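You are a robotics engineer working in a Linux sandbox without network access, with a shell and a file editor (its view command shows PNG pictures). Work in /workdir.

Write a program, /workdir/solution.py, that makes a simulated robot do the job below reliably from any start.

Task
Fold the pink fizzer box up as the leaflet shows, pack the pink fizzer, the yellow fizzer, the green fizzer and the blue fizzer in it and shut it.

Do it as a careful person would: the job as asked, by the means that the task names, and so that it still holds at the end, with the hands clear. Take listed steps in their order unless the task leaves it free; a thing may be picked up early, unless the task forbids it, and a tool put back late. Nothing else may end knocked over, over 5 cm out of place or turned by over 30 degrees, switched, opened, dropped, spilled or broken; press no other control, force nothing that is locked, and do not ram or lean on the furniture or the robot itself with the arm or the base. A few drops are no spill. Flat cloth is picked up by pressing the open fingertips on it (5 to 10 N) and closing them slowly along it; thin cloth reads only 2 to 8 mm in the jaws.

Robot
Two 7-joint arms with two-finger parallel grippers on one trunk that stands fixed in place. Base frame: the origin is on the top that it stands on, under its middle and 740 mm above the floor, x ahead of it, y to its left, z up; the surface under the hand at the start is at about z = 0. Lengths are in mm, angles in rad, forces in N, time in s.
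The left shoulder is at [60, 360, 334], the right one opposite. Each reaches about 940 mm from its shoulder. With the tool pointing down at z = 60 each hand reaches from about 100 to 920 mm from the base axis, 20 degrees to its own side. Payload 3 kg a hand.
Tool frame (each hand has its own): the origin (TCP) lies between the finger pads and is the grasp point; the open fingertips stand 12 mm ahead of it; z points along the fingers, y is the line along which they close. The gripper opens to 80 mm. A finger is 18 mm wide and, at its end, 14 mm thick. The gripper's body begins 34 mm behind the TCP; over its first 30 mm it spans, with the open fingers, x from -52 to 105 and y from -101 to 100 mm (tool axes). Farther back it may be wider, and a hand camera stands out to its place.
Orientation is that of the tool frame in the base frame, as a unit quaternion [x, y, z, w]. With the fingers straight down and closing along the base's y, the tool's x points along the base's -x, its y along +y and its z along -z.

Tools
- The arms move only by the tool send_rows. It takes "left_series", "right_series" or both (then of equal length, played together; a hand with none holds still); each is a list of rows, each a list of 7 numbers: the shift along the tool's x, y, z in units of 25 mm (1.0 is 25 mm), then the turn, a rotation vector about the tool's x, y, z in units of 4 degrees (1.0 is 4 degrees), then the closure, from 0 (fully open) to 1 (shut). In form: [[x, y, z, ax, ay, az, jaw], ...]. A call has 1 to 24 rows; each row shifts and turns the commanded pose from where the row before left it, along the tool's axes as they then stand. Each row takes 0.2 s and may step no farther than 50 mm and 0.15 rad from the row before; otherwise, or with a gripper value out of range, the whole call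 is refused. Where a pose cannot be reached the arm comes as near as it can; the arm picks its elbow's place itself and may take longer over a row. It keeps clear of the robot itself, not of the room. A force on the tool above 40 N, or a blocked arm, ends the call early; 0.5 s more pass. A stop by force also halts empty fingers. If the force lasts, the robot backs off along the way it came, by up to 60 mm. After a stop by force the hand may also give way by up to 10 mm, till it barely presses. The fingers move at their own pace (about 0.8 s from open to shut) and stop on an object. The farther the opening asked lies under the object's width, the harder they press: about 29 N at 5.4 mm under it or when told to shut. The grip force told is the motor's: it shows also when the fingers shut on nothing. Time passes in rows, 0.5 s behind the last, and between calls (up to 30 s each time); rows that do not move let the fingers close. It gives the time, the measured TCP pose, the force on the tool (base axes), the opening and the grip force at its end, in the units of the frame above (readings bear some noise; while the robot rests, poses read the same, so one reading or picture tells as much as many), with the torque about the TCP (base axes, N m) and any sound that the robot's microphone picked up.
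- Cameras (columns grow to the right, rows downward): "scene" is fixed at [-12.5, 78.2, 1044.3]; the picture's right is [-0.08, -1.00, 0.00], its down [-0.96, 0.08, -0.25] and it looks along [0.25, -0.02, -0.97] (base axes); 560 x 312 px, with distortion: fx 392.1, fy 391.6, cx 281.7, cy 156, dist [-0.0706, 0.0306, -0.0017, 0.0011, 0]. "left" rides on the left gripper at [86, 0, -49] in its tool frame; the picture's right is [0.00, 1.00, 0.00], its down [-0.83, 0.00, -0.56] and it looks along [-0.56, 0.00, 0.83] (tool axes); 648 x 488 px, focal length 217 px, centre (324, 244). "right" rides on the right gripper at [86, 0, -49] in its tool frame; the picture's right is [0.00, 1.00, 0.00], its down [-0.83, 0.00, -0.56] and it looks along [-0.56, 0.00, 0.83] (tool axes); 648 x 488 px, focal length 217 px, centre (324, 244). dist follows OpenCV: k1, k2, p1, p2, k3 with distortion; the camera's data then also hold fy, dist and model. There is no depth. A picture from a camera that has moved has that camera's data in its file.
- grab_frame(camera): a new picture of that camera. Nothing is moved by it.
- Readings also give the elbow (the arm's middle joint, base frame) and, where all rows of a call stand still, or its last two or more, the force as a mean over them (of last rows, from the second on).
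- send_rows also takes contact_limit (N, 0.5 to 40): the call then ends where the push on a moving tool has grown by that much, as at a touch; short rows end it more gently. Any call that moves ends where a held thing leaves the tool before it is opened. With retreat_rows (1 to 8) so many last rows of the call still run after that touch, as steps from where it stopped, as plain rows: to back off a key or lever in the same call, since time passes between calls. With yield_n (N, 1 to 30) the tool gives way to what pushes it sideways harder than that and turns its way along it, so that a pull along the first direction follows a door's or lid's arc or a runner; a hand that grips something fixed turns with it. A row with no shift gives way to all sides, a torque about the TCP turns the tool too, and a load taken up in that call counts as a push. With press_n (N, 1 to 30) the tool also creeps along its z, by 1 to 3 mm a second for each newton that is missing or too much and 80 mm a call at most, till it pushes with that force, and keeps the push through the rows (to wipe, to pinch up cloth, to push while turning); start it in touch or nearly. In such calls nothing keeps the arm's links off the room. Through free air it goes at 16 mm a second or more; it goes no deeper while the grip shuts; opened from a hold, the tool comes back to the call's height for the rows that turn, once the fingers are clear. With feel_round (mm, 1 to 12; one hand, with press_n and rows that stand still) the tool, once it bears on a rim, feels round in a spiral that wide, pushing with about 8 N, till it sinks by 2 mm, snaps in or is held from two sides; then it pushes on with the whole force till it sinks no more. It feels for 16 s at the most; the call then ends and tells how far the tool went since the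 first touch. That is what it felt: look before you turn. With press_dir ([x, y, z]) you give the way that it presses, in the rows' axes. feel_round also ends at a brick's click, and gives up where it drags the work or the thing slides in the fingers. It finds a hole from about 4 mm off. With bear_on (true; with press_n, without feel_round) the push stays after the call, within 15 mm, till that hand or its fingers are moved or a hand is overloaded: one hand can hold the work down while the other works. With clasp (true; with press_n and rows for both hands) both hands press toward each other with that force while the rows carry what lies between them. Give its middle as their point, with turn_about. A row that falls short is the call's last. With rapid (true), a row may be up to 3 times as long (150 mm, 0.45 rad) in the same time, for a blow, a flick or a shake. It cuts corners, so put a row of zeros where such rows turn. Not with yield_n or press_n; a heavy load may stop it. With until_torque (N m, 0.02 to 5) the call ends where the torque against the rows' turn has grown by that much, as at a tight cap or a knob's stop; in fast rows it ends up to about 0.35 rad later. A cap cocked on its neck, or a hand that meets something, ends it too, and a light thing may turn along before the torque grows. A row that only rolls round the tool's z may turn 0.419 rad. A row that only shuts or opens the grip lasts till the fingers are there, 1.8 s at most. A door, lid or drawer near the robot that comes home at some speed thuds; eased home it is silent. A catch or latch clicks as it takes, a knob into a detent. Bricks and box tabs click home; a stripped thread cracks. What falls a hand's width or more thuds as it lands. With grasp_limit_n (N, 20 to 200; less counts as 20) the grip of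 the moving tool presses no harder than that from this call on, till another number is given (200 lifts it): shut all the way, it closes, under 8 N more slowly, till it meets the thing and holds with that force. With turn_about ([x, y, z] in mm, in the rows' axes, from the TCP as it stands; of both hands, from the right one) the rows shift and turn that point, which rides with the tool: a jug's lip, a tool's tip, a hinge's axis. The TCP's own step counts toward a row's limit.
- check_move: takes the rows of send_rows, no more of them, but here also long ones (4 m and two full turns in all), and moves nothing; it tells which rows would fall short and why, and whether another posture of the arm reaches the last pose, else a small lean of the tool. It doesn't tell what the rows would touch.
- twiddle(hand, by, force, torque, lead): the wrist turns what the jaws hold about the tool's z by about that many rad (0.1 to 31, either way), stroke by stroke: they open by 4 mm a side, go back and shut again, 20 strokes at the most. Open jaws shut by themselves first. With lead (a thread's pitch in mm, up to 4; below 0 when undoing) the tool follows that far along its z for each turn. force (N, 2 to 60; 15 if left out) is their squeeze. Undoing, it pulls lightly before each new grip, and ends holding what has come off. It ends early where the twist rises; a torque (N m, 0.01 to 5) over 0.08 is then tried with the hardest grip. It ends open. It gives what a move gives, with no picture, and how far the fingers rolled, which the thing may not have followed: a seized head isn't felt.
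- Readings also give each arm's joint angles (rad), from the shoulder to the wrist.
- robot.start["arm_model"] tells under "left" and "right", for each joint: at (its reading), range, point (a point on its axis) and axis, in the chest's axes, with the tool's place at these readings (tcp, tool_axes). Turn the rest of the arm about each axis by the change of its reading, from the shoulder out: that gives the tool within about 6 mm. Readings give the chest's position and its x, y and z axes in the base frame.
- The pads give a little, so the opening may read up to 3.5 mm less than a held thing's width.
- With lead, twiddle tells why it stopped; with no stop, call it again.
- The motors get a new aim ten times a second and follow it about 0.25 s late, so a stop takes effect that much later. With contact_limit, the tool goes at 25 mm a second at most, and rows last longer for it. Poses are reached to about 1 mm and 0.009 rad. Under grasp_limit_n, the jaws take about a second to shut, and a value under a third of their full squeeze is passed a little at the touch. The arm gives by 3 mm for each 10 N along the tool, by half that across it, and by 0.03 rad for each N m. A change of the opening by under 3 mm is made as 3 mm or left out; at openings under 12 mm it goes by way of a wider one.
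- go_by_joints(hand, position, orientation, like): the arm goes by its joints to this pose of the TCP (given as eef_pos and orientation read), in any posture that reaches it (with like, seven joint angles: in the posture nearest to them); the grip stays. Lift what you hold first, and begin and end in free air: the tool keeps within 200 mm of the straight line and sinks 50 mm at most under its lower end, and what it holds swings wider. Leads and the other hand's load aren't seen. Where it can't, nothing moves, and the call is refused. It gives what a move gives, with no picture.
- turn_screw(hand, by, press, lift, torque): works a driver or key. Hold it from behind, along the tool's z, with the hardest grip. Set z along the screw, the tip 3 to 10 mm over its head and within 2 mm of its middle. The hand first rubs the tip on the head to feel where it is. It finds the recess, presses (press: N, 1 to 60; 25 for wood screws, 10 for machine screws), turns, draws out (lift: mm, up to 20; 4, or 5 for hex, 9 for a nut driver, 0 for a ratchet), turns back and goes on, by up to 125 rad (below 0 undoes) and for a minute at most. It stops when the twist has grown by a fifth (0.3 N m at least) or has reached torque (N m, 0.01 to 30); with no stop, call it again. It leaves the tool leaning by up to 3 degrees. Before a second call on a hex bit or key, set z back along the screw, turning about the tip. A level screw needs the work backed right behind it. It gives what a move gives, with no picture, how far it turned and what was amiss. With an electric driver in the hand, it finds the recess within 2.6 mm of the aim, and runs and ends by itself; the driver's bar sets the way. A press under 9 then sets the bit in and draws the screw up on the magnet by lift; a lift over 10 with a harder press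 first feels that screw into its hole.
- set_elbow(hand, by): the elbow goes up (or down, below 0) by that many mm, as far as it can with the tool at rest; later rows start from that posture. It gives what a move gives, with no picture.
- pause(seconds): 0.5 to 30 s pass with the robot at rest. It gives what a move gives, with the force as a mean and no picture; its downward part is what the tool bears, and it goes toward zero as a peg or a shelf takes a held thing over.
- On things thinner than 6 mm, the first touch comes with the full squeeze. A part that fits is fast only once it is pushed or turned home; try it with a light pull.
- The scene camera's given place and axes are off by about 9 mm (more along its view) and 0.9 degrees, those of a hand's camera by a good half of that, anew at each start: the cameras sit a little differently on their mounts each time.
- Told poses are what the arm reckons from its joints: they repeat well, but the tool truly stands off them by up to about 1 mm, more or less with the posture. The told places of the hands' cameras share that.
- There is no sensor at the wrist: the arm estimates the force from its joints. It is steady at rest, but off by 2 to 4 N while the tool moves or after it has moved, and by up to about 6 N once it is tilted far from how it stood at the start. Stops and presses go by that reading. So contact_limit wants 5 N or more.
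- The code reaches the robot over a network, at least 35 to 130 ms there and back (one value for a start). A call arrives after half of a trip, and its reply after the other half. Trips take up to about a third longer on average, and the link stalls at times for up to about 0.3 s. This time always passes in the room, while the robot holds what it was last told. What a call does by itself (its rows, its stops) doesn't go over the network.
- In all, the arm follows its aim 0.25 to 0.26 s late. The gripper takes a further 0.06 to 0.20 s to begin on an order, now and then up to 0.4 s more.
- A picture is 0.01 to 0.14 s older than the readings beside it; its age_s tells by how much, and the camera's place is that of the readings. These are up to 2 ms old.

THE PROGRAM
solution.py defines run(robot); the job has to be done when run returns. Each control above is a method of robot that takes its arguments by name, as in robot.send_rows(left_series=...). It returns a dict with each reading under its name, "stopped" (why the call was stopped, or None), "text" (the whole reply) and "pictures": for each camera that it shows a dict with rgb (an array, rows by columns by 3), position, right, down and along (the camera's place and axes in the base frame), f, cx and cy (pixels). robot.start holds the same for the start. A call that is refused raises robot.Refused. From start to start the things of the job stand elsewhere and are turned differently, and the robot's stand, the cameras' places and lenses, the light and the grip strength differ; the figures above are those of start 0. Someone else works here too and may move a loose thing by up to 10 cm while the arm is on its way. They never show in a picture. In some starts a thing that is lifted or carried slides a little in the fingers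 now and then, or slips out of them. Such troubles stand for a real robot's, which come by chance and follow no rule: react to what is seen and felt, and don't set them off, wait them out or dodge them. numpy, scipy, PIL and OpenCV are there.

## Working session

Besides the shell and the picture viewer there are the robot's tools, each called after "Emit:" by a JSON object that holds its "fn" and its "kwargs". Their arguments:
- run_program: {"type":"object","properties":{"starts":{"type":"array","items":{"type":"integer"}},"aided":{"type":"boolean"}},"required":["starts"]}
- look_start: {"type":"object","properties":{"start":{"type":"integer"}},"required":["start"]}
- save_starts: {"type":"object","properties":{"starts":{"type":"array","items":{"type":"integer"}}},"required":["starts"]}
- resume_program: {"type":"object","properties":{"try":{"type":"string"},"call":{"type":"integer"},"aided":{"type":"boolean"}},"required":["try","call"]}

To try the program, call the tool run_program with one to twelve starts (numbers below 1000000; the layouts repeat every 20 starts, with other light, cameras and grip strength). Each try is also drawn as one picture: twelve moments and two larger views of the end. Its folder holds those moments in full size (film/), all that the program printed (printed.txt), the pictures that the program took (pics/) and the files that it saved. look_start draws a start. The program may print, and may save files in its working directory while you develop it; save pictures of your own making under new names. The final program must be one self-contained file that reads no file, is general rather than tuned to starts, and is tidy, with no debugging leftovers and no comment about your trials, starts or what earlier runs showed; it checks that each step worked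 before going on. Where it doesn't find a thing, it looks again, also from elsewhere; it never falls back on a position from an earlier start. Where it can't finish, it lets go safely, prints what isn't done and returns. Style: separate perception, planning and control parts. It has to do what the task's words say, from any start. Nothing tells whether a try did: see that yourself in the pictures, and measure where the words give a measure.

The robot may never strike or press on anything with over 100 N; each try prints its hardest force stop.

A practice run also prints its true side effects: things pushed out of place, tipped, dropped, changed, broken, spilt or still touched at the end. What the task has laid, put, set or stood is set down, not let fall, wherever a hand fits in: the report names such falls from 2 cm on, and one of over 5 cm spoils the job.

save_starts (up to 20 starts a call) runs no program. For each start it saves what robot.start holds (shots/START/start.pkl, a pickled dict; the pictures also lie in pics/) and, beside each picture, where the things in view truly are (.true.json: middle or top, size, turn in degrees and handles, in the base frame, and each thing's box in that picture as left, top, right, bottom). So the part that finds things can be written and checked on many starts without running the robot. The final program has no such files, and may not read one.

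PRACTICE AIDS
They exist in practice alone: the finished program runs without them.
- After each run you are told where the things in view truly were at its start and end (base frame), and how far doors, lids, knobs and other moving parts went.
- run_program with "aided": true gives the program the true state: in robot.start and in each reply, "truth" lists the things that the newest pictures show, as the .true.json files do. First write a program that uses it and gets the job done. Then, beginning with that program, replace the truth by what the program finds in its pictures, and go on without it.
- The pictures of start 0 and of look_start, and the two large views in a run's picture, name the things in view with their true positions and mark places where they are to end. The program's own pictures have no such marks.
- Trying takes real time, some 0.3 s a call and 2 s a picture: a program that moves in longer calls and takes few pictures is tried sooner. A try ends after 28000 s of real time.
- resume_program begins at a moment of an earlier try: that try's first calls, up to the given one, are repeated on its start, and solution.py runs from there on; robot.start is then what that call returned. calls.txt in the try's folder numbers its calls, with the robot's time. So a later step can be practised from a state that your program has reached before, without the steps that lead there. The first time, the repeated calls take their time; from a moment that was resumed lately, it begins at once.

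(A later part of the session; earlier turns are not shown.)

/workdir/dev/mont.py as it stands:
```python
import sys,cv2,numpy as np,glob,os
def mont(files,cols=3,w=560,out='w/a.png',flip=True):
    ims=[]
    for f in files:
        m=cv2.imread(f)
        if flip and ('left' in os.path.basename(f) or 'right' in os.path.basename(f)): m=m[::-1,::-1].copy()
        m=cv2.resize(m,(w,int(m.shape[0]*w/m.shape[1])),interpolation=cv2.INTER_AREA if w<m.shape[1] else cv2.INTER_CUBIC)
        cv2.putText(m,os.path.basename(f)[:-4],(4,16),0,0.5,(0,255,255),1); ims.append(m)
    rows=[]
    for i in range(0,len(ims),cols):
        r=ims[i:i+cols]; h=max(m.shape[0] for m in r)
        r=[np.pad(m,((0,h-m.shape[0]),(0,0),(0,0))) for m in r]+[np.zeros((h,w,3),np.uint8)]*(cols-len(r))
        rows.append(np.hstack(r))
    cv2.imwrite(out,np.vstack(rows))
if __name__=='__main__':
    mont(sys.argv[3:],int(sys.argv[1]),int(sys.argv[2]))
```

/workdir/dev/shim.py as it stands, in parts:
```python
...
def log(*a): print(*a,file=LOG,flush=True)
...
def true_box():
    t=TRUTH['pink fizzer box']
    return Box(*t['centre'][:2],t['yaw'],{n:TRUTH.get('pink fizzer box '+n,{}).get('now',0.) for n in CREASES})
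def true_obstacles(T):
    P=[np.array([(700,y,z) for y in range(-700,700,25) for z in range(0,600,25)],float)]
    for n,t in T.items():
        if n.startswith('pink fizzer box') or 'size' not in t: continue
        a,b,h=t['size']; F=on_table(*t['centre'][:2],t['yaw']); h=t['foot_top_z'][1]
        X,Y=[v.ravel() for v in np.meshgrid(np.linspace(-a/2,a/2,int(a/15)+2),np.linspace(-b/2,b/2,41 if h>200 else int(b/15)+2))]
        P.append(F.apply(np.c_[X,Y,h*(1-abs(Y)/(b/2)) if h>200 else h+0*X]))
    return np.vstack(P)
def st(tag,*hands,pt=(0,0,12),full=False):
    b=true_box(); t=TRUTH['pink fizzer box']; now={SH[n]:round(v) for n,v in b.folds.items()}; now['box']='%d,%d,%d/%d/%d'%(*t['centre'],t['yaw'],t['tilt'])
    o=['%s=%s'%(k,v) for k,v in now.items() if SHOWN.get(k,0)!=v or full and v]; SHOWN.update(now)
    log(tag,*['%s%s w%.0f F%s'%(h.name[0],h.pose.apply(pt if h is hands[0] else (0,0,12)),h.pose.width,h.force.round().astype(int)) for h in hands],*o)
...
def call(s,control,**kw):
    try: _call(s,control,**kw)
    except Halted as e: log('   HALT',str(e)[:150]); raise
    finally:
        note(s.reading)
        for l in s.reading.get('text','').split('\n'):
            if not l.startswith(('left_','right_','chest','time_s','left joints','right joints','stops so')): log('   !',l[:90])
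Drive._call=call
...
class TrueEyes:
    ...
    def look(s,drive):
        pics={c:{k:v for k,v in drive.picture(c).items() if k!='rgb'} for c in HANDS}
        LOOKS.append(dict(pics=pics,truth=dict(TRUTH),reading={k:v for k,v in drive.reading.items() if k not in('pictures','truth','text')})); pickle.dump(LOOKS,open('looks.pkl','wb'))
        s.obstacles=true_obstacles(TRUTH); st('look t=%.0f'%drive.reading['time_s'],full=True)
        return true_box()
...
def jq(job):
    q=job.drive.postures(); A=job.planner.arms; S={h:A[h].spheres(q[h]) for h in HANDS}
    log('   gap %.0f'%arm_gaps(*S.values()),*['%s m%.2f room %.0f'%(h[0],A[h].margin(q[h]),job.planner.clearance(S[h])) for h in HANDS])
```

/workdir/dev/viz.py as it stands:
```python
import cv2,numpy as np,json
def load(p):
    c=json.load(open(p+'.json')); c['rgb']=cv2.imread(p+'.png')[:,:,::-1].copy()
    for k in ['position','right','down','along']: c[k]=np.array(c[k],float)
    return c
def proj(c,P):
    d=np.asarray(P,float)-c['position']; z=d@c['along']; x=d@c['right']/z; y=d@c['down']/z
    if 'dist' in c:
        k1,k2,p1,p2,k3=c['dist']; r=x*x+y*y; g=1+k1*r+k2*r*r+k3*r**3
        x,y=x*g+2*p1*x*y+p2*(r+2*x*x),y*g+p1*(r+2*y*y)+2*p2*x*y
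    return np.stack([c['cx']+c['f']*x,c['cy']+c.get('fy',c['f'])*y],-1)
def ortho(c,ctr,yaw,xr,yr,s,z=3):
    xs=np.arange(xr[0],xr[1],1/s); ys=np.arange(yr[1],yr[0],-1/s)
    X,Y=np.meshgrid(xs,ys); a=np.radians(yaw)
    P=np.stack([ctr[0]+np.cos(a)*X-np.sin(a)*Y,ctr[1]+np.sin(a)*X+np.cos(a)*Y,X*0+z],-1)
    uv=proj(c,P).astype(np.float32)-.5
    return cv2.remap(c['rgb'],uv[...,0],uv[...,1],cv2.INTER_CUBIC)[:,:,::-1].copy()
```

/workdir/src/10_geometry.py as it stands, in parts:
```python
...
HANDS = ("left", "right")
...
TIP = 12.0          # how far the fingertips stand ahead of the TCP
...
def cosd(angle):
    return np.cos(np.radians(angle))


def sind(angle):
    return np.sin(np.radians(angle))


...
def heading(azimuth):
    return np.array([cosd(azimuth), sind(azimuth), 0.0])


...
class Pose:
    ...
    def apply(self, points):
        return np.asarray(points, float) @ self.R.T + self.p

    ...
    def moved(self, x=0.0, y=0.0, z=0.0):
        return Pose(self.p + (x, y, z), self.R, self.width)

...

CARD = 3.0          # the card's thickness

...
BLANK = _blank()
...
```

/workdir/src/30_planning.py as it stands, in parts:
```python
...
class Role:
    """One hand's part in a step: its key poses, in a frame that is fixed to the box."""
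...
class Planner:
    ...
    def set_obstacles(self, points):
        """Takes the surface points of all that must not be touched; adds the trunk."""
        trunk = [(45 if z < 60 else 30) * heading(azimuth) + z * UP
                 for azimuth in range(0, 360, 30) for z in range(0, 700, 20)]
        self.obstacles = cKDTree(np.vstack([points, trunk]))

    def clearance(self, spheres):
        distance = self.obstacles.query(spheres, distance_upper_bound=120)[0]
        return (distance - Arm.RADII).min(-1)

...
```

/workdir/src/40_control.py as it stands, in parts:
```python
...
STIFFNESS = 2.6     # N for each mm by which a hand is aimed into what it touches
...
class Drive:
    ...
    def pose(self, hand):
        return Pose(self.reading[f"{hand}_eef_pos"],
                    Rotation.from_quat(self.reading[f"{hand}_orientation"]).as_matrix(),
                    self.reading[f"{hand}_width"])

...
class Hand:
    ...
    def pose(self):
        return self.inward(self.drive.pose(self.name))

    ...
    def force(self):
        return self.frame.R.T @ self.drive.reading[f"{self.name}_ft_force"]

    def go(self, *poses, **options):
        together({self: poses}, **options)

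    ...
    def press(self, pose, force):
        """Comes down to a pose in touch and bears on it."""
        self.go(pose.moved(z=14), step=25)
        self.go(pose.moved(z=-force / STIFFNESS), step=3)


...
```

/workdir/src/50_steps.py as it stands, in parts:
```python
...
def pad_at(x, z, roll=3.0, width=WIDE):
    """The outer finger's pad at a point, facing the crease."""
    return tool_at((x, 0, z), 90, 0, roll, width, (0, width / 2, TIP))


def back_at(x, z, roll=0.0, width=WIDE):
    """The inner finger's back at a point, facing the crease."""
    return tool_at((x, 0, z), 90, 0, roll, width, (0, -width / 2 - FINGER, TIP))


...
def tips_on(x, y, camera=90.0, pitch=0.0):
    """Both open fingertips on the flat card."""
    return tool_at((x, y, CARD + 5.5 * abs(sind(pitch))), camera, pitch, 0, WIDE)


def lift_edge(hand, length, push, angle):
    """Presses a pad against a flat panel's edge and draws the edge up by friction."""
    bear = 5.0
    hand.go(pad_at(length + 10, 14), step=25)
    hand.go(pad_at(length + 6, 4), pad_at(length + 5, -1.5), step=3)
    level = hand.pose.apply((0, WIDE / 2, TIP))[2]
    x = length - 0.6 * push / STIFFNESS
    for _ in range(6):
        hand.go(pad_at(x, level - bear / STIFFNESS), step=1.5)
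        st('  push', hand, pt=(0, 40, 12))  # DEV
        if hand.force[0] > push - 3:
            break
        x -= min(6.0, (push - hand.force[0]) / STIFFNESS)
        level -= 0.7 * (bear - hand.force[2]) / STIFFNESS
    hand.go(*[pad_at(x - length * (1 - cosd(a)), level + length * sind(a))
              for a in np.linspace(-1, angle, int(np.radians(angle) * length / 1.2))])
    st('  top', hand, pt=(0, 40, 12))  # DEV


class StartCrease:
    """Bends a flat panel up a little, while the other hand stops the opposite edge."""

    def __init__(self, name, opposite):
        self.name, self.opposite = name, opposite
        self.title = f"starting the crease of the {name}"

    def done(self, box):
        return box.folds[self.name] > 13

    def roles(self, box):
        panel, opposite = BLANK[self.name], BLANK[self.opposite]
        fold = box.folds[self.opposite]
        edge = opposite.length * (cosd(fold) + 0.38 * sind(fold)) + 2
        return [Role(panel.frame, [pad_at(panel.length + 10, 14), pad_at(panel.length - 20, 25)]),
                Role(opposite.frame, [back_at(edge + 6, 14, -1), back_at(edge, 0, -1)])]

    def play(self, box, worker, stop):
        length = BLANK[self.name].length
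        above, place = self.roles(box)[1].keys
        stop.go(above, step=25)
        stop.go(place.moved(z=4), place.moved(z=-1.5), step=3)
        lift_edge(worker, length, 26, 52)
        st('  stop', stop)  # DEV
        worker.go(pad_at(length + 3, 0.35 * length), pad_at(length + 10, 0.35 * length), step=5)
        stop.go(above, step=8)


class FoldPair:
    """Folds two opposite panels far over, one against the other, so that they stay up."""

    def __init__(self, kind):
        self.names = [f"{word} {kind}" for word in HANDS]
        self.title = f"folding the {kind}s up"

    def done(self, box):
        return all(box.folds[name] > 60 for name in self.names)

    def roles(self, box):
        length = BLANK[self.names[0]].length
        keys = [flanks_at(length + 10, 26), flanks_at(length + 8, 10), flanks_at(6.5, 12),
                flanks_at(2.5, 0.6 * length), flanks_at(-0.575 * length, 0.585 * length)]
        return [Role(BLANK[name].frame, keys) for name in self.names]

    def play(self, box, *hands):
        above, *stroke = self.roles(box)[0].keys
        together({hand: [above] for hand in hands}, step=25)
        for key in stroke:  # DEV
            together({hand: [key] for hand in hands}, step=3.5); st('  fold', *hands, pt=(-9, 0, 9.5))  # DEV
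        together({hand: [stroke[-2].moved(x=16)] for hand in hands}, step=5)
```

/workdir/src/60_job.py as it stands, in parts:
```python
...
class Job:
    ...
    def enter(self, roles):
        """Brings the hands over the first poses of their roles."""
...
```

Emit:
{"fn": "run_program", "kwargs": {"starts": [13], "aided": true}}

```text
start 13: the program crashed; ended at 14 s after 7 calls; force stops 0; side effects: none; picture: runs/047_start13/film.png
truly, at the start (base frame, mm): pink fizzer box middle [327.0, -59.0, 2.0], turned 171.0 degrees; pink fizzer middle [332.0, 333.0, 13.0], turned 94.0 degrees; pink fizzer box inside top [327.0, -61.0, 3.0], turned 171.0 degrees; yellow fizzer middle [327.0, 409.0, 13.0], turned 94.0 degrees; green fizzer middle [256.0, 328.0, 13.0], turned 94.0 degrees; blue fizzer middle [251.0, 404.0, 13.0], turned 94.0 degrees; fizzer box leaflet middle [599.0, 249.0, 133.0], turned -88.0 degrees; pink fizzer box left front ear middle [443.0, 22.0, 2.0], turned to -0.0 degrees (shut 90.0, open 0.0); pink fizzer box left side middle [429.0, -75.0, 2.0], turned to 0.0 degrees (shut 90.0, open 0.0); pink fizzer box inner wall middle [349.0, 84.0, 2.0], turned to 0.0 degrees (shut 90.0, open 0.0); pink fizzer box wall top middle [345.0, 60.0, 2.0], turned to -0.0 degrees (shut 90.0, open 0.0); pink fizzer box front wall middle [341.0, 35.0, 2.0], turned to -0.0 degrees (shut 90.0, open 0.0); fizzer tray middle [292.0, 368.0, 6.0], turned 94.0 degrees; pink fizzer box left back ear middle [414.0, -169.0, 2.0], turned to 0.0 degrees (shut 90.0, open 0.0); pink fizzer box right front ear middle [240.0, 53.0, 2.0], turned to -0.0 degrees (shut 90.0, open 0.0); pink fizzer box back wall middle [312.0, -154.0, 2.0], turned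 to -0.0 degrees (shut 90.0, open 0.0)
truly, at the end (base frame, mm): pink fizzer box middle [327.0, -59.0, 2.0], turned 171.0 degrees; pink fizzer middle [332.0, 333.0, 13.0], turned 94.0 degrees; pink fizzer box inside top [327.0, -61.0, 3.0], turned 171.0 degrees; yellow fizzer middle [327.0, 409.0, 13.0], turned 94.0 degrees; green fizzer middle [256.0, 328.0, 13.0], turned 94.0 degrees; blue fizzer middle [251.0, 404.0, 13.0], turned 94.0 degrees; pink fizzer box right side middle [225.0, -44.0, 2.0], turned to 0.0 degrees (shut 90.0, open 0.0); pink fizzer box left side middle [429.0, -75.0, 2.0], turned to 0.0 degrees (shut 90.0, open 0.0); pink fizzer box right back ear middle [211.0, -138.0, 2.0], turned to 0.0 degrees (shut 90.0, open 0.0); pink fizzer box right front ear middle [240.0, 53.0, 2.0], turned to -0.0 degrees (shut 90.0, open 0.0); pink fizzer box left back ear middle [414.0, -169.0, 2.0], turned to 0.0 degrees (shut 90.0, open 0.0); pink fizzer box left front ear middle [443.0, 22.0, 2.0], turned to -0.0 degrees (shut 90.0, open 0.0); pink fizzer box front wall middle [341.0, 35.0, 2.0], turned to -0.0 degrees (shut 90.0, open 0.0); pink fizzer box back wall middle [312.0, -154.0, 2.0], turned to -0.0 degrees (shut 90.0, open 0.0); pink fizzer box wall top middle [345.0, 60.0, 2.0], turned to -0.0 degrees (shut 90.0, open 0.0); pink fizzer box inner wall middle [349.0, 84.0, 2.0], turned to 0.0 degrees (shut 90.0, open 0.0)
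truly, parts that move: pink fizzer box left front ear turns from 90 (shut) to 0 (open) degrees: -0 at the start, -0 to -0 on the way, -0 at the end; pink fizzer box left side turns from 90 (shut) to 0 (open) degrees: 0 at the start, 0 to 0 on the way, 0 at the end; pink fizzer box inner wall turns from 90 (shut) to 0 (open) degrees: 0 at the start, 0 to 0 on the way, 0 at the end; pink fizzer box wall top turns from 90 (shut) to 0 (open) degrees: -0 at the start, -0 to -0 on the way, -0 at the end; pink fizzer box front wall turns from 90 (shut) to 0 (open) degrees: -0 at the start, -0 to -0 on the way, -0 at the end; pink fizzer box left back ear turns from 90 (shut) to 0 (open) degrees: 0 at the start, 0 to 0 on the way, 0 at the end; pink fizzer box right front ear turns from 90 (shut) to 0 (open) degrees: -0 at the start, -0 to -0 on the way, -0 at the end; pink fizzer box back wall turns from 90 (shut) to 0 (open) degrees: -0 at the start, -0 to -0 on the way, -0 at the end
Traceback (most recent call last):
  File "solution.py", line 734, in run
    for s in[StartCrease('right side','left side'),StartCrease('left side','right side'),FoldPair('side')]: do(job,s)
                                                                                                            ~~^^^^^^^
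  File "solution.py", line 727, in do
    hands=job.enter(step.roles(job.box)); log('   cast',[(h.name,h.flip) for h in hands]); jq(job)
                                                                                           ~~^^^^^
  File "solution.py", line 721, in jq
    log('   gap %.0f'%arm_gaps(*S.values()),*['%s m%.2f room %.0f'%(h[0],A[h].margin(q[h]),job.planner.clearance(S[h])) for h in HANDS])
                      ~~~~~~~~^^^^^^^^^^^^^
  File "solution.py", line 323, in arm_gaps
    return gaps.reshape(*first.shape[:-2], *second.shape[:-2])
           ~~~~~~~~~~~~^^^^^^^^^^^^^^^^^^^^^^^^^^^^^^^^^^^^^^^
TypeError: reshape() takes exactly 1 argument (0 given)
```

```bash
cd /workdir; sh dev/lg
```

```text
look t=6 box=327,-59,2/171/0
== starting the crease of the right side
   cast [('right', True), ('left', False)]
```

```bash
cd /workdir; sed -i 's/return gaps.reshape(\*first.shape\[:-2\], \*second.shape\[:-2\])/return gaps.reshape(first.shape[:-2] + second.shape[:-2])/' src/30_planning.py; sh dev/mk f1
```

```text
(no output)
```

Emit:
{"fn": "run_program", "kwargs": {"starts": [13], "aided": true}}

```text
start 13: the program ran to its end; ended at 144 s after 81 calls; force stops 0; side effects: none; picture: runs/048_start13/film.png
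truly, at the start (base frame, mm): pink fizzer box middle [327.0, -59.0, 2.0], turned 171.0 degrees; pink fizzer middle [332.0, 333.0, 13.0], turned 94.0 degrees; pink fizzer box inside top [327.0, -61.0, 3.0], turned 171.0 degrees; yellow fizzer middle [327.0, 409.0, 13.0], turned 94.0 degrees; green fizzer middle [256.0, 328.0, 13.0], turned 94.0 degrees; blue fizzer middle [251.0, 404.0, 13.0], turned 94.0 degrees; fizzer box leaflet middle [599.0, 249.0, 133.0], turned -88.0 degrees; pink fizzer box left front ear middle [443.0, 22.0, 2.0], turned to -0.0 degrees (shut 90.0, open 0.0); pink fizzer box left side middle [429.0, -75.0, 2.0], turned to 0.0 degrees (shut 90.0, open 0.0); pink fizzer box inner wall middle [349.0, 84.0, 2.0], turned to 0.0 degrees (shut 90.0, open 0.0); pink fizzer box wall top middle [345.0, 60.0, 2.0], turned to -0.0 degrees (shut 90.0, open 0.0); pink fizzer box front wall middle [341.0, 35.0, 2.0], turned to -0.0 degrees (shut 90.0, open 0.0); fizzer tray middle [292.0, 368.0, 6.0], turned 94.0 degrees; pink fizzer box left back ear middle [414.0, -169.0, 2.0], turned to 0.0 degrees (shut 90.0, open 0.0); pink fizzer box right front ear middle [240.0, 53.0, 2.0], turned to -0.0 degrees (shut 90.0, open 0.0); pink fizzer box back wall middle [312.0, -154.0, 2.0], turned to -0.0 degrees (shut 90.0, open 0.0)
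truly, at the end (base frame, mm): pink fizzer box middle [452.0, -81.0, 2.0], turned 173.0 degrees; pink fizzer middle [332.0, 333.0, 13.0], turned 94.0 degrees; pink fizzer box inside top [452.0, -82.0, 3.0], turned 173.0 degrees; green fizzer middle [256.0, 328.0, 13.0], turned 94.0 degrees; pink fizzer box right back ear middle [343.0, -163.0, 14.0], turned to 0.0 degrees (shut 90.0, open 0.0); pink fizzer box right front ear middle [366.0, 29.0, 15.0], turned to 0.0 degrees (shut 90.0, open 0.0); pink fizzer box back wall middle [440.0, -176.0, 2.0], turned to -0.0 degrees (shut 90.0, open 0.0); pink fizzer box lid middle [429.0, -266.0, 2.0], turned to 0.0 degrees (shut 90.0, open 0.0); pink fizzer box right lid wing middle [336.0, -257.0, 2.0], turned to 0.0 degrees (shut 90.0, open 0.0); pink fizzer box right side middle [354.0, -69.0, 15.0], turned to 37.1 degrees (shut 90.0, open 0.0); pink fizzer box inner wall middle [470.0, 63.0, 2.0], turned to 0.0 degrees (shut 90.0, open 0.0); pink fizzer box left lid wing middle [521.0, -280.0, 2.0], turned to 0.7 degrees (shut 90.0, open 0.0); pink fizzer box lid flap middle [418.0, -351.0, 2.0], turned to 0.0 degrees (shut 90.0, open 0.0); pink fizzer box left back ear middle [542.0, -188.0, 2.0], turned to 0.0 degrees (shut 90.0, open 0.0); pink fizzer box wall top middle [467.0, 39.0, 2.0], turned to 0.0 degrees (shut 90.0, open 0.0); pink fizzer box front wall middle [464.0, 14.0, 2.0], turned to 0.2 degrees (shut 90.0, open 0.0)
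truly, parts that move: pink fizzer box left front ear turns from 90 (shut) to 0 (open) degrees: -0 at the start, -0 to 0.6 on the way, 0.6 at the end; pink fizzer box left side turns from 90 (shut) to 0 (open) degrees: 0 at the start, 0 to 3.9 on the way, 0.1 at the end; pink fizzer box inner wall turns from 90 (shut) to 0 (open) degrees: 0 at the start, 0 to 0 on the way, 0 at the end; pink fizzer box wall top turns from 90 (shut) to 0 (open) degrees: -0 at the start, -0 to -0 on the way, 0 at the end; pink fizzer box front wall turns from 90 (shut) to 0 (open) degrees: -0 at the start, -0 to 0.2 on the way, 0.2 at the end; pink fizzer box left back ear turns from 90 (shut) to 0 (open) degrees: 0 at the start, 0 to 0 on the way, 0 at the end; pink fizzer box right front ear turns from 90 (shut) to 0 (open) degrees: -0 at the start, -0 to 0.1 on the way, 0 at the end; pink fizzer box back wall turns from 90 (shut) to 0 (open) degrees: -0 at the start, -0.1 to 0.1 on the way, -0 at the end
```

```bash
cd /workdir; sh dev/lg
```

```text
look t=6 box=327,-59,2/171/0
== starting the crease of the right side
   cast [('right', True), ('left', False)]
   gap 74 l m0.86 room 29 r m0.31 room inf
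  push r[39.7  0.   1.2] w80 F[6 1 5] box=330,-60,2/171/0
  push r[36.7  0.3  1.3] w80 F[12  2  2] box=333,-60,2/171/0
  push r[33.6  0.2  1.4] w80 F[15  0  5] box=336,-60,2/171/0
  push r[30.5 -0.1  1.1] w80 F[21  2  4] box=339,-60,2/172/0
  push r[29.5 -0.2  1.1] w80 F[23  0  3] box=340,-60,2/172/0
  top r[ 3.3 -0.  34.5] w80 F[ 2 -2 -3] Rs=10 box=330,-61,2/173/0
  stop l[100.    0.9   0.8] w80 F[4 1 2]
   gap 71 l m0.76 room 15 r m0.21 room inf
look t=52 Rs=10 Lw=1 box=329,-61,2/173/0
== starting the crease of the right side
   cast [('left', True), ('right', True)]
   gap 63 l m0.45 room 44 r m0.76 room 71
  push l[39.3 -0.1  0.7] w80 F[5 0 3] box=332,-62,2/173/0
  push l[36.   0.6  0.3] w80 F[13 -2  7] box=335,-62,2/173/0
  push l[32.5  0.7  0.4] w80 F[16  0  4] box=338,-63,2/173/0
  push l[30.5  0.6  0.5] w80 F[21  1  5] box=341,-63,2/173/0
  push l[29.   0.5  0.7] w80 F[22  0  6] box=342,-64,2/173/0
  push l[27.8  0.7  0.6] w80 F[25  0  6] box=343,-64,2/173/0
  top l[ 3.   0.4 34.7] w80 F[ 4  2 -2] Rs=77 Ls=1 box=336,-63,3/173/1
  stop r[102.6  -0.3   1. ] w79 F[ 5 -1  0]
   gap 66 l m0.49 room 50 r m0.80 room 63
look t=88 Rs=37 Ls=0 Lw=1 box=333,-63,2/173/0
== starting the crease of the left side
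   TROUBLE the arms have no room for it
   gap 132 l m0.44 room inf r m0.39 room inf
look t=88 Rs=37 Lw=1 box=333,-63,2/173/0
== starting the crease of the left side
   TROUBLE the arms have no room for it
   gap 132 l m0.44 room inf r m0.39 room inf
look t=88 Rs=37 Lw=1 box=333,-63,2/173/0
== folding the sides up
   cast [('right', False), ('left', True)]
   gap 165 l m0.42 room 35 r m0.87 room 40
  fold r[51.5  0.1  9.9] w60 F[-2 -1 -1] l[59.1 -0.3  4.7] w60 F[ 1 -1  1]
  fold r[ 6.8  0.3 12.3] w60 F[-2  0  1] l[14.3  0.4  7. ] w60 F[2 0 0] Rs=38 box=356,-67,2/173/0
  fold r[ 2.7  0.1 26.7] w60 F[-3  0  0] l[10.2 -0.2 21.1] w60 F[ 0  0 -2] Rs=37 box=366,-68,2/172/0
  fold r[-24.7   0.5  25.5] w60 F[-2  1 -1] l[-17.2  -0.2  20.6] w60 F[ 0  0 -2] box=393,-72,2/172/0
   gap 107 l m0.54 room 69 r m0.79 room 47
look t=114 Rs=37 Lw=1 box=393,-72,2/172/0
== folding the sides up
   cast [('right', False), ('left', False)]
   gap 207 l m0.21 room 94 r m0.94 room 31
  fold r[52.  -0.2 10.6] w60 F[-4  0 -1] l[59.4  0.   4.8] w60 F[ 1  0 -1]
  fold r[ 6.8  0.3 12.9] w60 F[-3 -1  0] l[14.6  0.   7.6] w60 F[ 0 -1 -1] Rs=38 LFe=1 box=415,-76,2/172/0
  fold r[ 3.2  0.1 27.1] w60 F[-2 -1 -1] l[10.3  0.  22. ] w60 F[ 0  1 -2] box=426,-78,2/172/0
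  fold r[-25.1   0.8  25.4] w60 F[-1  0 -1] l[-17.2   0.2  20.8] w60 F[ 0  0 -2] box=452,-81,2/173/0
   gap 156 l m0.43 room 33 r m0.94 room 26
look t=143 Rs=37 LFe=1 Lw=1 box=452,-81,2/173/0
```

```bash
cd /workdir; head -8 runs/048_start13/calls.txt | cut -c1-80
cat > dev/f0.py <<'E'
def do(job,step,n=2):
    for i in range(n):
        if step.done(job.box): return True
        log('==',step.title); t=time.time()
        try:
            hands=job.enter(step.roles(job.box)); log('   cast',[(h.name,h.flip) for h in hands]); jq(job)
            step.play(job.box,*hands)
        except Trouble as e: log('   TROUBLE',e)
        job.look()
    return step.done(job.box)
E
sed -i 's#dev/shim.py dev/\$1.py#dev/shim.py dev/f0.py dev/$1.py#' dev/mk
cat > dev/f1.py <<'E'
class Crack:
    def __init__(s,name,N,w=26,P=25): s.name,s.N,s.w,s.P=name,N,w,P; s.title='%s N=%g'%(name,N)
    def done(s,box): return box.folds[s.name]>13
    def roles(s,box):
        p=BLANK[s.name]; L=p.length
        return [Role(p.frame,[pad_at(L+10,14,5,s.w),pad_at(L-3,1,5,s.w),pad_at(L*.7,L*.7,15,s.w)]),Role(p.frame,[tips_on(L-152,0,180,18)])]
    def play(s,box,hand,holder):
        L=BLANK[s.name].length; w=s.w; A=(0,w/2,12); E=lambda x,z,r=5:pad_at(x,z,r,w)
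        holder.press(s.roles(box)[1].keys[0],s.P)
        hand.go(E(L+10,14),step=25); hand.go(E(L+6,4),E(L+4,-1),step=3)
        z=hand.pose.apply(A)[2]; st('  table',hand,holder,pt=A); x=L-s.N/2.2
        hand.go(E(L+2,z-.7),E(x,z-.7),step=1.5); st('  push',hand,holder,pt=A)
        for a0,a1 in[(0,6),(6,14),(14,28),(28,50)]:
            hand.go(*[E(x-L*(1-cosd(a)),z+L*sind(a),5+a/5) for a in np.linspace(a0,a1,int(np.radians(a1-a0)*L/1.2)+2)[1:]]); st('  a%d'%a1,hand,holder,pt=A)
            if a1>10 and true_box().folds[s.name]<3: break
        hand.go(E(L+3,.4*L),E(L+10,.4*L),step=5)
def run(robot):
    job=Job(robot); job.look()
    for n in['left side','right side']:
        for N in(8,12,16): do(job,Crack(n,N),1)
    if min(job.box.folds[n+' side'] for n in HANDS)>10: do(job,FoldPair('side'),1)
E
sh dev/mk f1
```

```text
1 3.0 s go_by_joints
2 5.7 s go_by_joints
3 5.8 s grab_frame
4 5.9 s grab_frame
5 7.7 s go_by_joints
6 10.2 s go_by_joints
7 14.4 s go_by_joints
8 15.9 s send_rows
```

Emit:
{"fn": "resume_program", "kwargs": {"try": "048_start13", "call": 4, "aided": true}}

```text
start 13: the program ran to its end; ended at 180 s after 99 calls; force stops 1, the hardest at 40 N; side effects: none; picture: runs/049_start13/film.png
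truly, at the start (base frame, mm): pink fizzer box middle [327.0, -59.0, 2.0], turned 171.0 degrees; pink fizzer middle [332.0, 333.0, 13.0], turned 94.0 degrees; pink fizzer box inside top [327.0, -61.0, 3.0], turned 171.0 degrees; yellow fizzer middle [327.0, 409.0, 13.0], turned 94.0 degrees; green fizzer middle [256.0, 328.0, 13.0], turned 94.0 degrees; blue fizzer middle [251.0, 404.0, 13.0], turned 94.0 degrees; fizzer box leaflet middle [599.0, 249.0, 133.0], turned -88.0 degrees; pink fizzer box left front ear middle [443.0, 22.0, 2.0], turned to -0.0 degrees (shut 90.0, open 0.0); pink fizzer box left side middle [429.0, -75.0, 2.0], turned to 0.0 degrees (shut 90.0, open 0.0); pink fizzer box inner wall middle [349.0, 84.0, 2.0], turned to 0.0 degrees (shut 90.0, open 0.0); pink fizzer box wall top middle [345.0, 60.0, 2.0], turned to -0.0 degrees (shut 90.0, open 0.0); pink fizzer box front wall middle [341.0, 35.0, 2.0], turned to -0.0 degrees (shut 90.0, open 0.0); fizzer tray middle [292.0, 368.0, 6.0], turned 94.0 degrees; pink fizzer box left back ear middle [414.0, -169.0, 2.0], turned to 0.0 degrees (shut 90.0, open 0.0); pink fizzer box right front ear middle [240.0, 53.0, 2.0], turned to -0.0 degrees (shut 90.0, open 0.0); pink fizzer box back wall middle [312.0, -154.0, 2.0], turned to -0.0 degrees (shut 90.0, open 0.0)
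truly, at the end (base frame, mm): pink fizzer box middle [331.0, -58.0, 2.0], turned 171.0 degrees; pink fizzer middle [332.0, 333.0, 13.0], turned 94.0 degrees; pink fizzer box inside top [331.0, -60.0, 3.0], turned 171.0 degrees; green fizzer middle [256.0, 328.0, 13.0], turned 94.0 degrees; pink fizzer box inner wall middle [354.0, 85.0, 2.0], turned to -0.0 degrees (shut 90.0, open 0.0); pink fizzer box left lid wing middle [394.0, -259.0, 2.0], turned to -0.0 degrees (shut 90.0, open 0.0); pink fizzer box left back ear middle [418.0, -168.0, 2.0], turned to 0.1 degrees (shut 90.0, open 0.0); pink fizzer box wall top middle [350.0, 61.0, 2.0], turned to -0.0 degrees (shut 90.0, open 0.0); pink fizzer box front wall middle [346.0, 36.0, 2.0], turned to 0.0 degrees (shut 90.0, open 0.0); pink fizzer box lid middle [303.0, -242.0, 2.0], turned to -0.0 degrees (shut 90.0, open 0.0); pink fizzer box back wall middle [316.0, -153.0, 2.0], turned to 0.0 degrees (shut 90.0, open 0.0); pink fizzer box right front ear middle [245.0, 54.0, 2.0], turned to 0.0 degrees (shut 90.0, open 0.0); pink fizzer box left front ear middle [448.0, 23.0, 2.0], turned to -0.0 degrees (shut 90.0, open 0.0); pink fizzer box left side middle [433.0, -74.0, 2.0], turned to 0.6 degrees (shut 90.0, open 0.0); pink fizzer box lid flap middle [289.0, -327.0, 2.0], turned to -0.0 degrees (shut 90.0, open 0.0); pink fizzer box right lid wing middle [210.0, -231.0, 2.0], turned to -0.0 degrees (shut 90.0, open 0.0)
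truly, parts that move: pink fizzer box left front ear turns from 90 (shut) to 0 (open) degrees: -0 at the start, -0 to -0 on the way, -0 at the end; pink fizzer box left side turns from 90 (shut) to 0 (open) degrees: 0 at the start, 0 to 7.4 on the way, 0.6 at the end; pink fizzer box inner wall turns from 90 (shut) to 0 (open) degrees: 0 at the start, 0 to 0 on the way, -0 at the end; pink fizzer box wall top turns from 90 (shut) to 0 (open) degrees: -0 at the start, -0 to -0 on the way, -0 at the end; pink fizzer box front wall turns from 90 (shut) to 0 (open) degrees: -0 at the start, -0 to -0 on the way, 0 at the end; pink fizzer box left back ear turns from 90 (shut) to 0 (open) degrees: 0 at the start, 0 to 0.1 on the way, 0.1 at the end; pink fizzer box right front ear turns from 90 (shut) to 0 (open) degrees: -0 at the start, -0 to -0 on the way, 0 at the end; pink fizzer box back wall turns from 90 (shut) to 0 (open) degrees: -0 at the start, -0 to 0.1 on the way, 0 at the end
```

```bash
cd /workdir; sh dev/lg
```

```text
look t=7 box=327,-59,2/171/0
== left side N=8
   cast [('right', True), ('left', False)]
   gap 30 l m0.48 room inf r m0.63 room inf
  table r[48.3  0.1  1.6] w26 F[0 0 5] l[-108.    -0.3    5.3] w80 F[-3  7 27] box=327,-60,2/171/0
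  push r[41.4 -0.2  1.5] w27 F[ 5 -1  2] l[-108.    -0.3    5.3] w80 F[-3  7 27]
  a6 r[39.2 -0.1  6.1] w26 F[-2  1  0] l[-108.    -0.4    5.3] w80 F[-3  7 27] Ls=1
  a14 r[37.9 -0.4 12. ] w26 F[-1 -1 -2] l[-108.    -0.4    5.3] w80 F[-2  5 27]
look t=36 Ls=1 box=326,-59,2/171/0
== left side N=12
   cast [('right', True), ('left', False)]
   gap 28 l m0.45 room inf r m0.63 room inf
  table r[47.8  0.   1.5] w26 F[-1  0  5] l[-108.     0.4    5.4] w80 F[-2  7 27] box=326,-60,2/171/0
  push r[41.5 -0.1  1.9] w27 F[9 1 0] l[-108.1    0.3    5.4] w80 F[-2  7 27]
  a6 r[41.  -0.7  6.7] w27 F[ 7 -4 -1] l[-108.4    0.     5.4] w80 F[-2  7 27] Ls=7
  a14 r[36.4  0.  11.9] w26 F[-1  0 -2] l[-108.5    0.     5.4] w80 F[-2  6 26] Ls=0
look t=66 box=326,-60,2/171/0
== left side N=16
   cast [('right', True), ('left', False)]
   gap 29 l m0.47 room inf r m0.64 room inf
  table r[48.5 -0.6  1.6] w26 F[-2 -2  6] l[-108.5   -0.1    5.4] w80 F[-2  8 26]
  push r[40.7 -0.8  1.7] w27 F[9 0 0] l[-108.5   -0.2    5.4] w80 F[-2  7 27]
  a6 r[35.7 -0.   5.8] w26 F[ 1 -1  0] l[-108.7   -0.2    5.4] w80 F[-2  7 26] Ls=1 box=325,-60,2/171/0
  a14 r[34.7 -0.1 11.8] w26 F[-2 -2 -1] l[-108.7   -0.3    5.4] w80 F[-2  7 26]
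look t=98 Ls=1 box=325,-60,2/171/0
== right side N=8
   cast [('left', True), ('right', False)]
   gap 29 l m0.38 room -7 r m0.52 room inf
  table l[48.3  0.6  1.2] w26 F[2 0 6] r[-109.    -0.1    5.3] w80 F[ 7  4 33] box=325,-60,1/171/0
  push l[42.  -0.2  1.4] w27 F[8 0 1] r[-109.2   -0.2    5.3] w80 F[ 6  4 33] box=326,-60,2/171/0
  a6 l[39.3 -0.1  5.9] w26 F[ 2  0 -1] r[-109.5   -0.3    5.3] w80 F[ 5  4 33] Rs=1 box=326,-59,1/171/0
  a14 l[38.9 -0.1 11.9] w26 F[-1  0 -1] r[-109.5   -0.4    5.3] w80 F[ 5  3 32]
look t=127 Rs=1 Ls=1 box=326,-60,2/171/0
== right side N=12
   cast [('left', True), ('right', False)]
   gap 29 l m0.38 room -7 r m0.52 room inf
  table l[48.  -0.2  1.3] w26 F[2 0 6] r[-108.8   -0.1    5.2] w80 F[ 9  5 31] box=326,-59,1/171/0
  push l[41.1 -0.5  1.2] w27 F[10  0  1] r[-109.7   -0.5    5.3] w80 F[ 6  4 30] box=327,-59,1/171/0
  a6 l[40.2 -0.8  4.9] w27 F[ 7  1 -3] r[-110.5   -1.1    5.2] w80 F[ 4  4 30] Rs=6 box=328,-59,1/171/0
  a14 l[35.7  0.3 12.3] w26 F[ 1  0 -2] r[-110.8   -1.3    5.2] w80 F[ 3  4 29] Rs=0 box=329,-59,1/171/0
look t=156 Ls=1 box=328,-59,2/171/0
== right side N=16
   cast [('left', True), ('right', False)]
   gap 29 l m0.37 room 5 r m0.53 room inf
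  table l[48.2  0.4  1. ] w26 F[ 3 -1  4] r[-108.8   -0.5    5.2] w80 F[10  8 32] box=328,-59,1/171/0
   HALT stopped in row 9 (right hand): the force on the tool passed its limit at 40 N (the readings are from after the stop); the commanded pose is now the me
   ! stopped in row 9 (right hand): the force on the tool passed its limit at 40 N (the reading
   TROUBLE stopped in row 9 (right hand): the force on the tool passed its limit at 40 N (the readings are from after the stop); the commanded pose is now the measured one
look t=180 Ls=1 box=331,-58,2/171/0
```

```bash
cd /workdir; python3 dev/mont.py 2 648 runs/048_start13/pics/003_left.png runs/048_start13/pics/004_right.png shots/12/pics/000_scene.png shots/18/pics/000_scene.png
```

```text
[ WARN:0@0.008] global loadsave.cpp:275 findDecoder imread_('runs/048_start13/pics/003_left.png'): can't open/read file: check file path/integrity
Traceback (most recent call last):
  File "/workdir/dev/mont.py", line 16, in <module>
    mont(sys.argv[3:],int(sys.argv[1]),int(sys.argv[2]))
    ~~~~^^^^^^^^^^^^^^^^^^^^^^^^^^^^^^^^^^^^^^^^^^^^^^^^
  File "/workdir/dev/mont.py", line 6, in mont
    if flip and ('left' in os.path.basename(f) or 'right' in os.path.basename(f)): m=m[::-1,::-1].copy()
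                                                                                     ~^^^^^^^^^^^
TypeError: 'NoneType' object is not subscriptable
```

View /workdir/w/a.png

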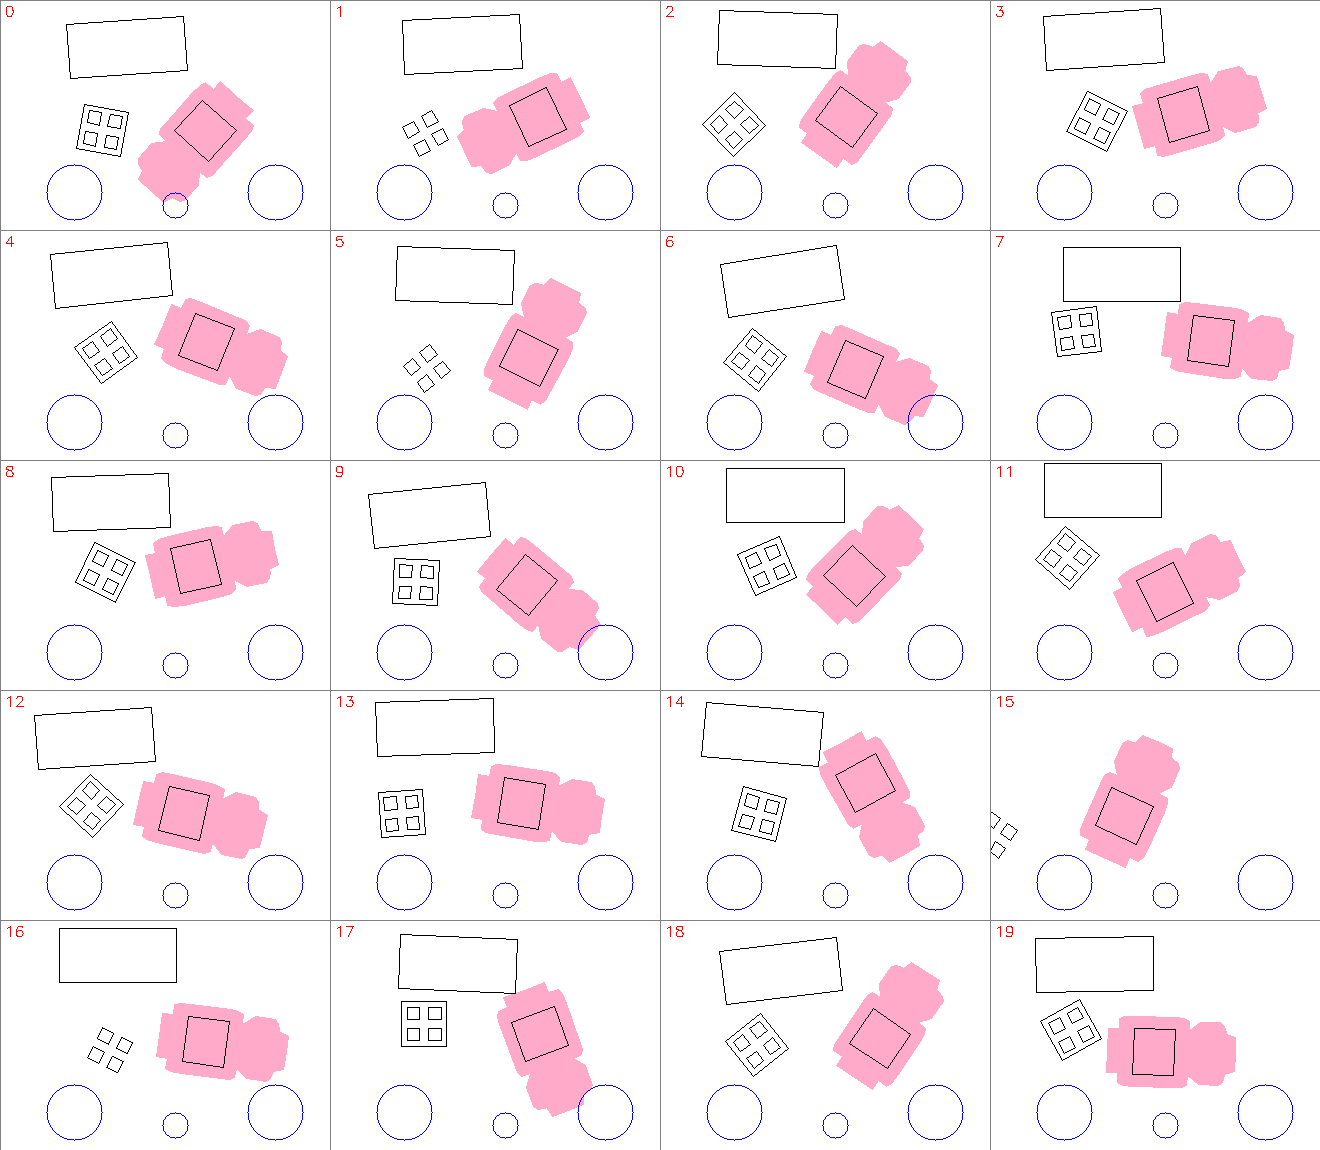

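```bash
cd /workdir; ls runs/048_start13/pics/*.png | sed -n 4,7p; python3 dev/mont.py 2 648 $(ls runs/048_start13/pics/*.png | sed -n 4,5p) shots/12/pics/000_scene.png shots/18/pics/000_scene.png || rm w/a.png
```

```text
runs/048_start13/pics/004_left.png
runs/048_start13/pics/005_right.png
runs/048_start13/pics/034_left.png
runs/048_start13/pics/035_right.png
```

View /workdir/w/a.png

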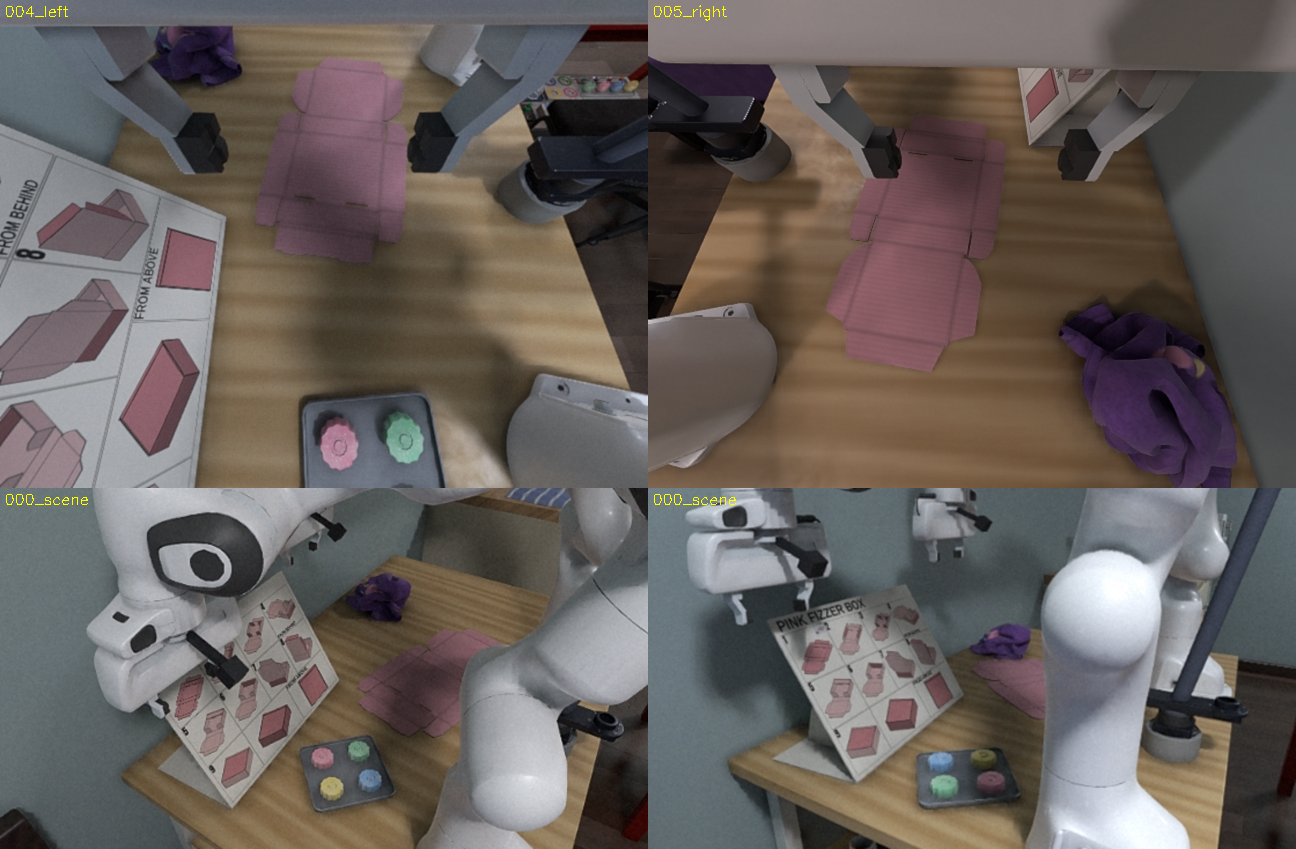

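```bash
cd /workdir; cat > dev/t.py <<'E'
from viz import *
np.set_printoptions(precision=0,suppress=True)
L,R=load('runs/048_start13/pics/004_left'),load('runs/048_start13/pics/005_right'); S=load('shots/18/pics/000_scene')
def ray(c,u,v,fl=True):
    if fl: u,v=648-u,488-v
    d=c['along']+c['right']*(u-c['cx'])/c['f']+c['down']*(v-c['cy'])/c['f']; return c['position'],d/np.linalg.norm(d)
def tri(*rs):
    A=sum(np.eye(3)-np.outer(d,d) for o,d in rs); return np.linalg.solve(A,sum((np.eye(3)-np.outer(d,d))@o for o,d in rs))
print(tri(ray(L,538,139),ray(R,103,122)),tri(ray(L,546,170),ray(R,107,97)),tri(ray(L,605,157),ray(R,48,108)))
k=560/648
for u,v in[(1185,700),(1270,490),(1248,710),(1150,692),(1146,745),(1202,745),(1175,730)]:
    o,d=ray(S,(u-648)*k,(v-488)*k,False); print(o-d*o[1]/d[1])
for c,P in((L,[(506,440),(537,374),(640,392),(500,200),(530,222),(118,165),(610,330)]),(R,[(128,358),(104,304),(55,455),(530,215),(610,480),(50,255)])):
  for u,v in P:
    o,d=ray(c,u,v); print((o-d*o[2]/d[2])[:2],end=' ')
  print()
E
cd dev; sed -i "s#'runs#'../runs#g; s#'shots#'../shots#" t.py; python3 t.py
```

```text
[ 80. -21. 104.] [ 78.  24. 104.] [ -4.   4. 103.]
[-18.   0. 104.]
[-86.   0. 458.]
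[-117.    0.  106.]
[ 43.   0. 108.]
[38.  0. -3.]
[-58.   0.  23.]
[-9.  0. 41.]
[128. 339.] [ 67. 268.] [-61. 289.] [46.  4.] [ 7. 45.] [732. -72.] [-54. 213.] 
[ 131. -337.] [  74. -266.] [  73. -443.] [ 749. -121.] [ 735. -466.] [ -38. -190.] 
```

```bash
cd /workdir; python3 - <<'E'
import re
p='src/30_planning.py'; s=open(p).read()
a=s.index('        trunk = [(45'); b=s.index('    def clearance')
s=s[:a]+'''        self.obstacles = cKDTree(np.vstack([points, TRUNK]))

'''+s[b:]
open(p,'w').write(s)
p='src/10_geometry.py'; s=open(p).read()
s=s.replace('''CARD = 3.0 ''','''def _ring(centre, radius):
    return [centre + radius * heading(azimuth) for azimuth in range(0, 360, 20)]


# Surface points of the camera mast between the arms: its foot, its bar and its pole.
TRUNK = np.vstack([_ring((0, 0, z), 46) for z in (0, 20, 40)]
                  + [list(itertools.product(range(-120, 81, 10), (-23, 0, 23), (88, 105)))]
                  + [_ring((15 - 0.2 * z, 0, z), 20) for z in range(105, 700, 20)])

CARD = 3.0 ''')
open(p,'w').write(s)
p='src/50_steps.py'; s=open(p).read()
a=s.index('def lift_edge'); b=s.index('class FoldPair')
s=s[:a]+'''class StartCrease:
    """Bends a flat panel up a little, while the other hand stops the opposite edge.

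    Nothing fits under a flat panel. So a pad is pushed hard against its edge and draws it
    up by friction; then the pad fits under the edge for a second stroke.
    """

    PUSH, BEAR, WIDTH = 26.0, 5.0, 70.0

    def __init__(self, name, opposite):
        self.name, self.opposite = name, opposite
        self.length = BLANK[name].length
        self.title = f"starting the crease of the {name}"

    def done(self, box):
        return box.folds[self.name] > 15

    def pad(self, x, z):
        return pad_at(x, z, 2.7, self.WIDTH)

    def roles(self, box):
        opposite, fold = BLANK[self.opposite], box.folds[self.opposite]
        edge = opposite.length * (cosd(fold) + 0.38 * sind(fold)) + 2
        return [Role(BLANK[self.name].frame,
                     [self.pad(self.length + 10, 14), self.pad(self.length - 12, 20)]),
                Role(opposite.frame, [back_at(edge + 6, 14, -2, 16), back_at(edge, 0, -2, 16)])]

    def play(self, box, worker, stop):
        above, place = self.roles(box)[1].keys
        stop.go(above, step=25)
        stop.go(place.moved(z=4), place.moved(z=-1.5), step=3)
        worker.go(self.pad(self.length + 10, 14), step=25)
        if box.folds[self.name] < 7:
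            self.draw_up(worker)
            st('  stop', stop)  # DEV
        worker.go(self.pad(self.length + 12, 12), self.pad(self.length + 10, 1.5), step=5)
        st('  rest', worker, pt=(0, 35, 12))  # DEV
        worker.go(*[self.pad(self.length * cosd(a) - 9, 1.5 + 0.8 * self.length * sind(a - 10))
                    for a in range(10, 56, 5)], step=3)
        st('  second', worker, stop, pt=(0, 35, 12))  # DEV
        worker.go(self.pad(self.length + 10, 0.35 * self.length), step=5)
        stop.go(above, step=8)

    def draw_up(self, hand):
        hand.go(self.pad(self.length + 6, 4), self.pad(self.length + 5, -1.5), step=3)
        level = hand.pose.apply((0, self.WIDTH / 2, TIP))[2]
        x = self.length - 6
        for _ in range(6):
            hand.go(self.pad(x, level - self.BEAR / STIFFNESS), step=1.5)
            if hand.force[0] > self.PUSH - 3:
                break
            x -= min(8.0, 2 * (self.PUSH - hand.force[0]) / STIFFNESS)
            level -= 0.7 * (self.BEAR - hand.force[2]) / STIFFNESS
        st('  push', hand, pt=(0, 35, 12))  # DEV
        for part in np.array_split(np.linspace(-1, 40, int(0.6 * self.length)), 4):  # DEV
            hand.go(*[self.pad(x - self.length * (1 - cosd(a)), level + self.length * sind(a))
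                      for a in part])
            st('  up', hand, pt=(0, 35, 12))  # DEV


'''+s[b:]
open(p,'w').write(s)
E
sed -i "s/log('   HALT',str(e)\[:150\])/log('   HALT',str(e)[:90])/; s/'stops so'))/'stops so','stopped in'))/; s/(700,y,z)/(730,y,z)/" dev/shim.py; sed -i "s/log('   TROUBLE',e)/log('   TROUBLE',str(e)[:40])/" dev/f0.py
cat > dev/f1.py <<'E'
def run(robot):
    job=Job(robot); job.look()
    for s in[StartCrease('right side','left side'),StartCrease('left side','right side'),FoldPair('side')]:
        if not do(job,s): break
E
sh dev/mk f1
```

```text
(no output)
```

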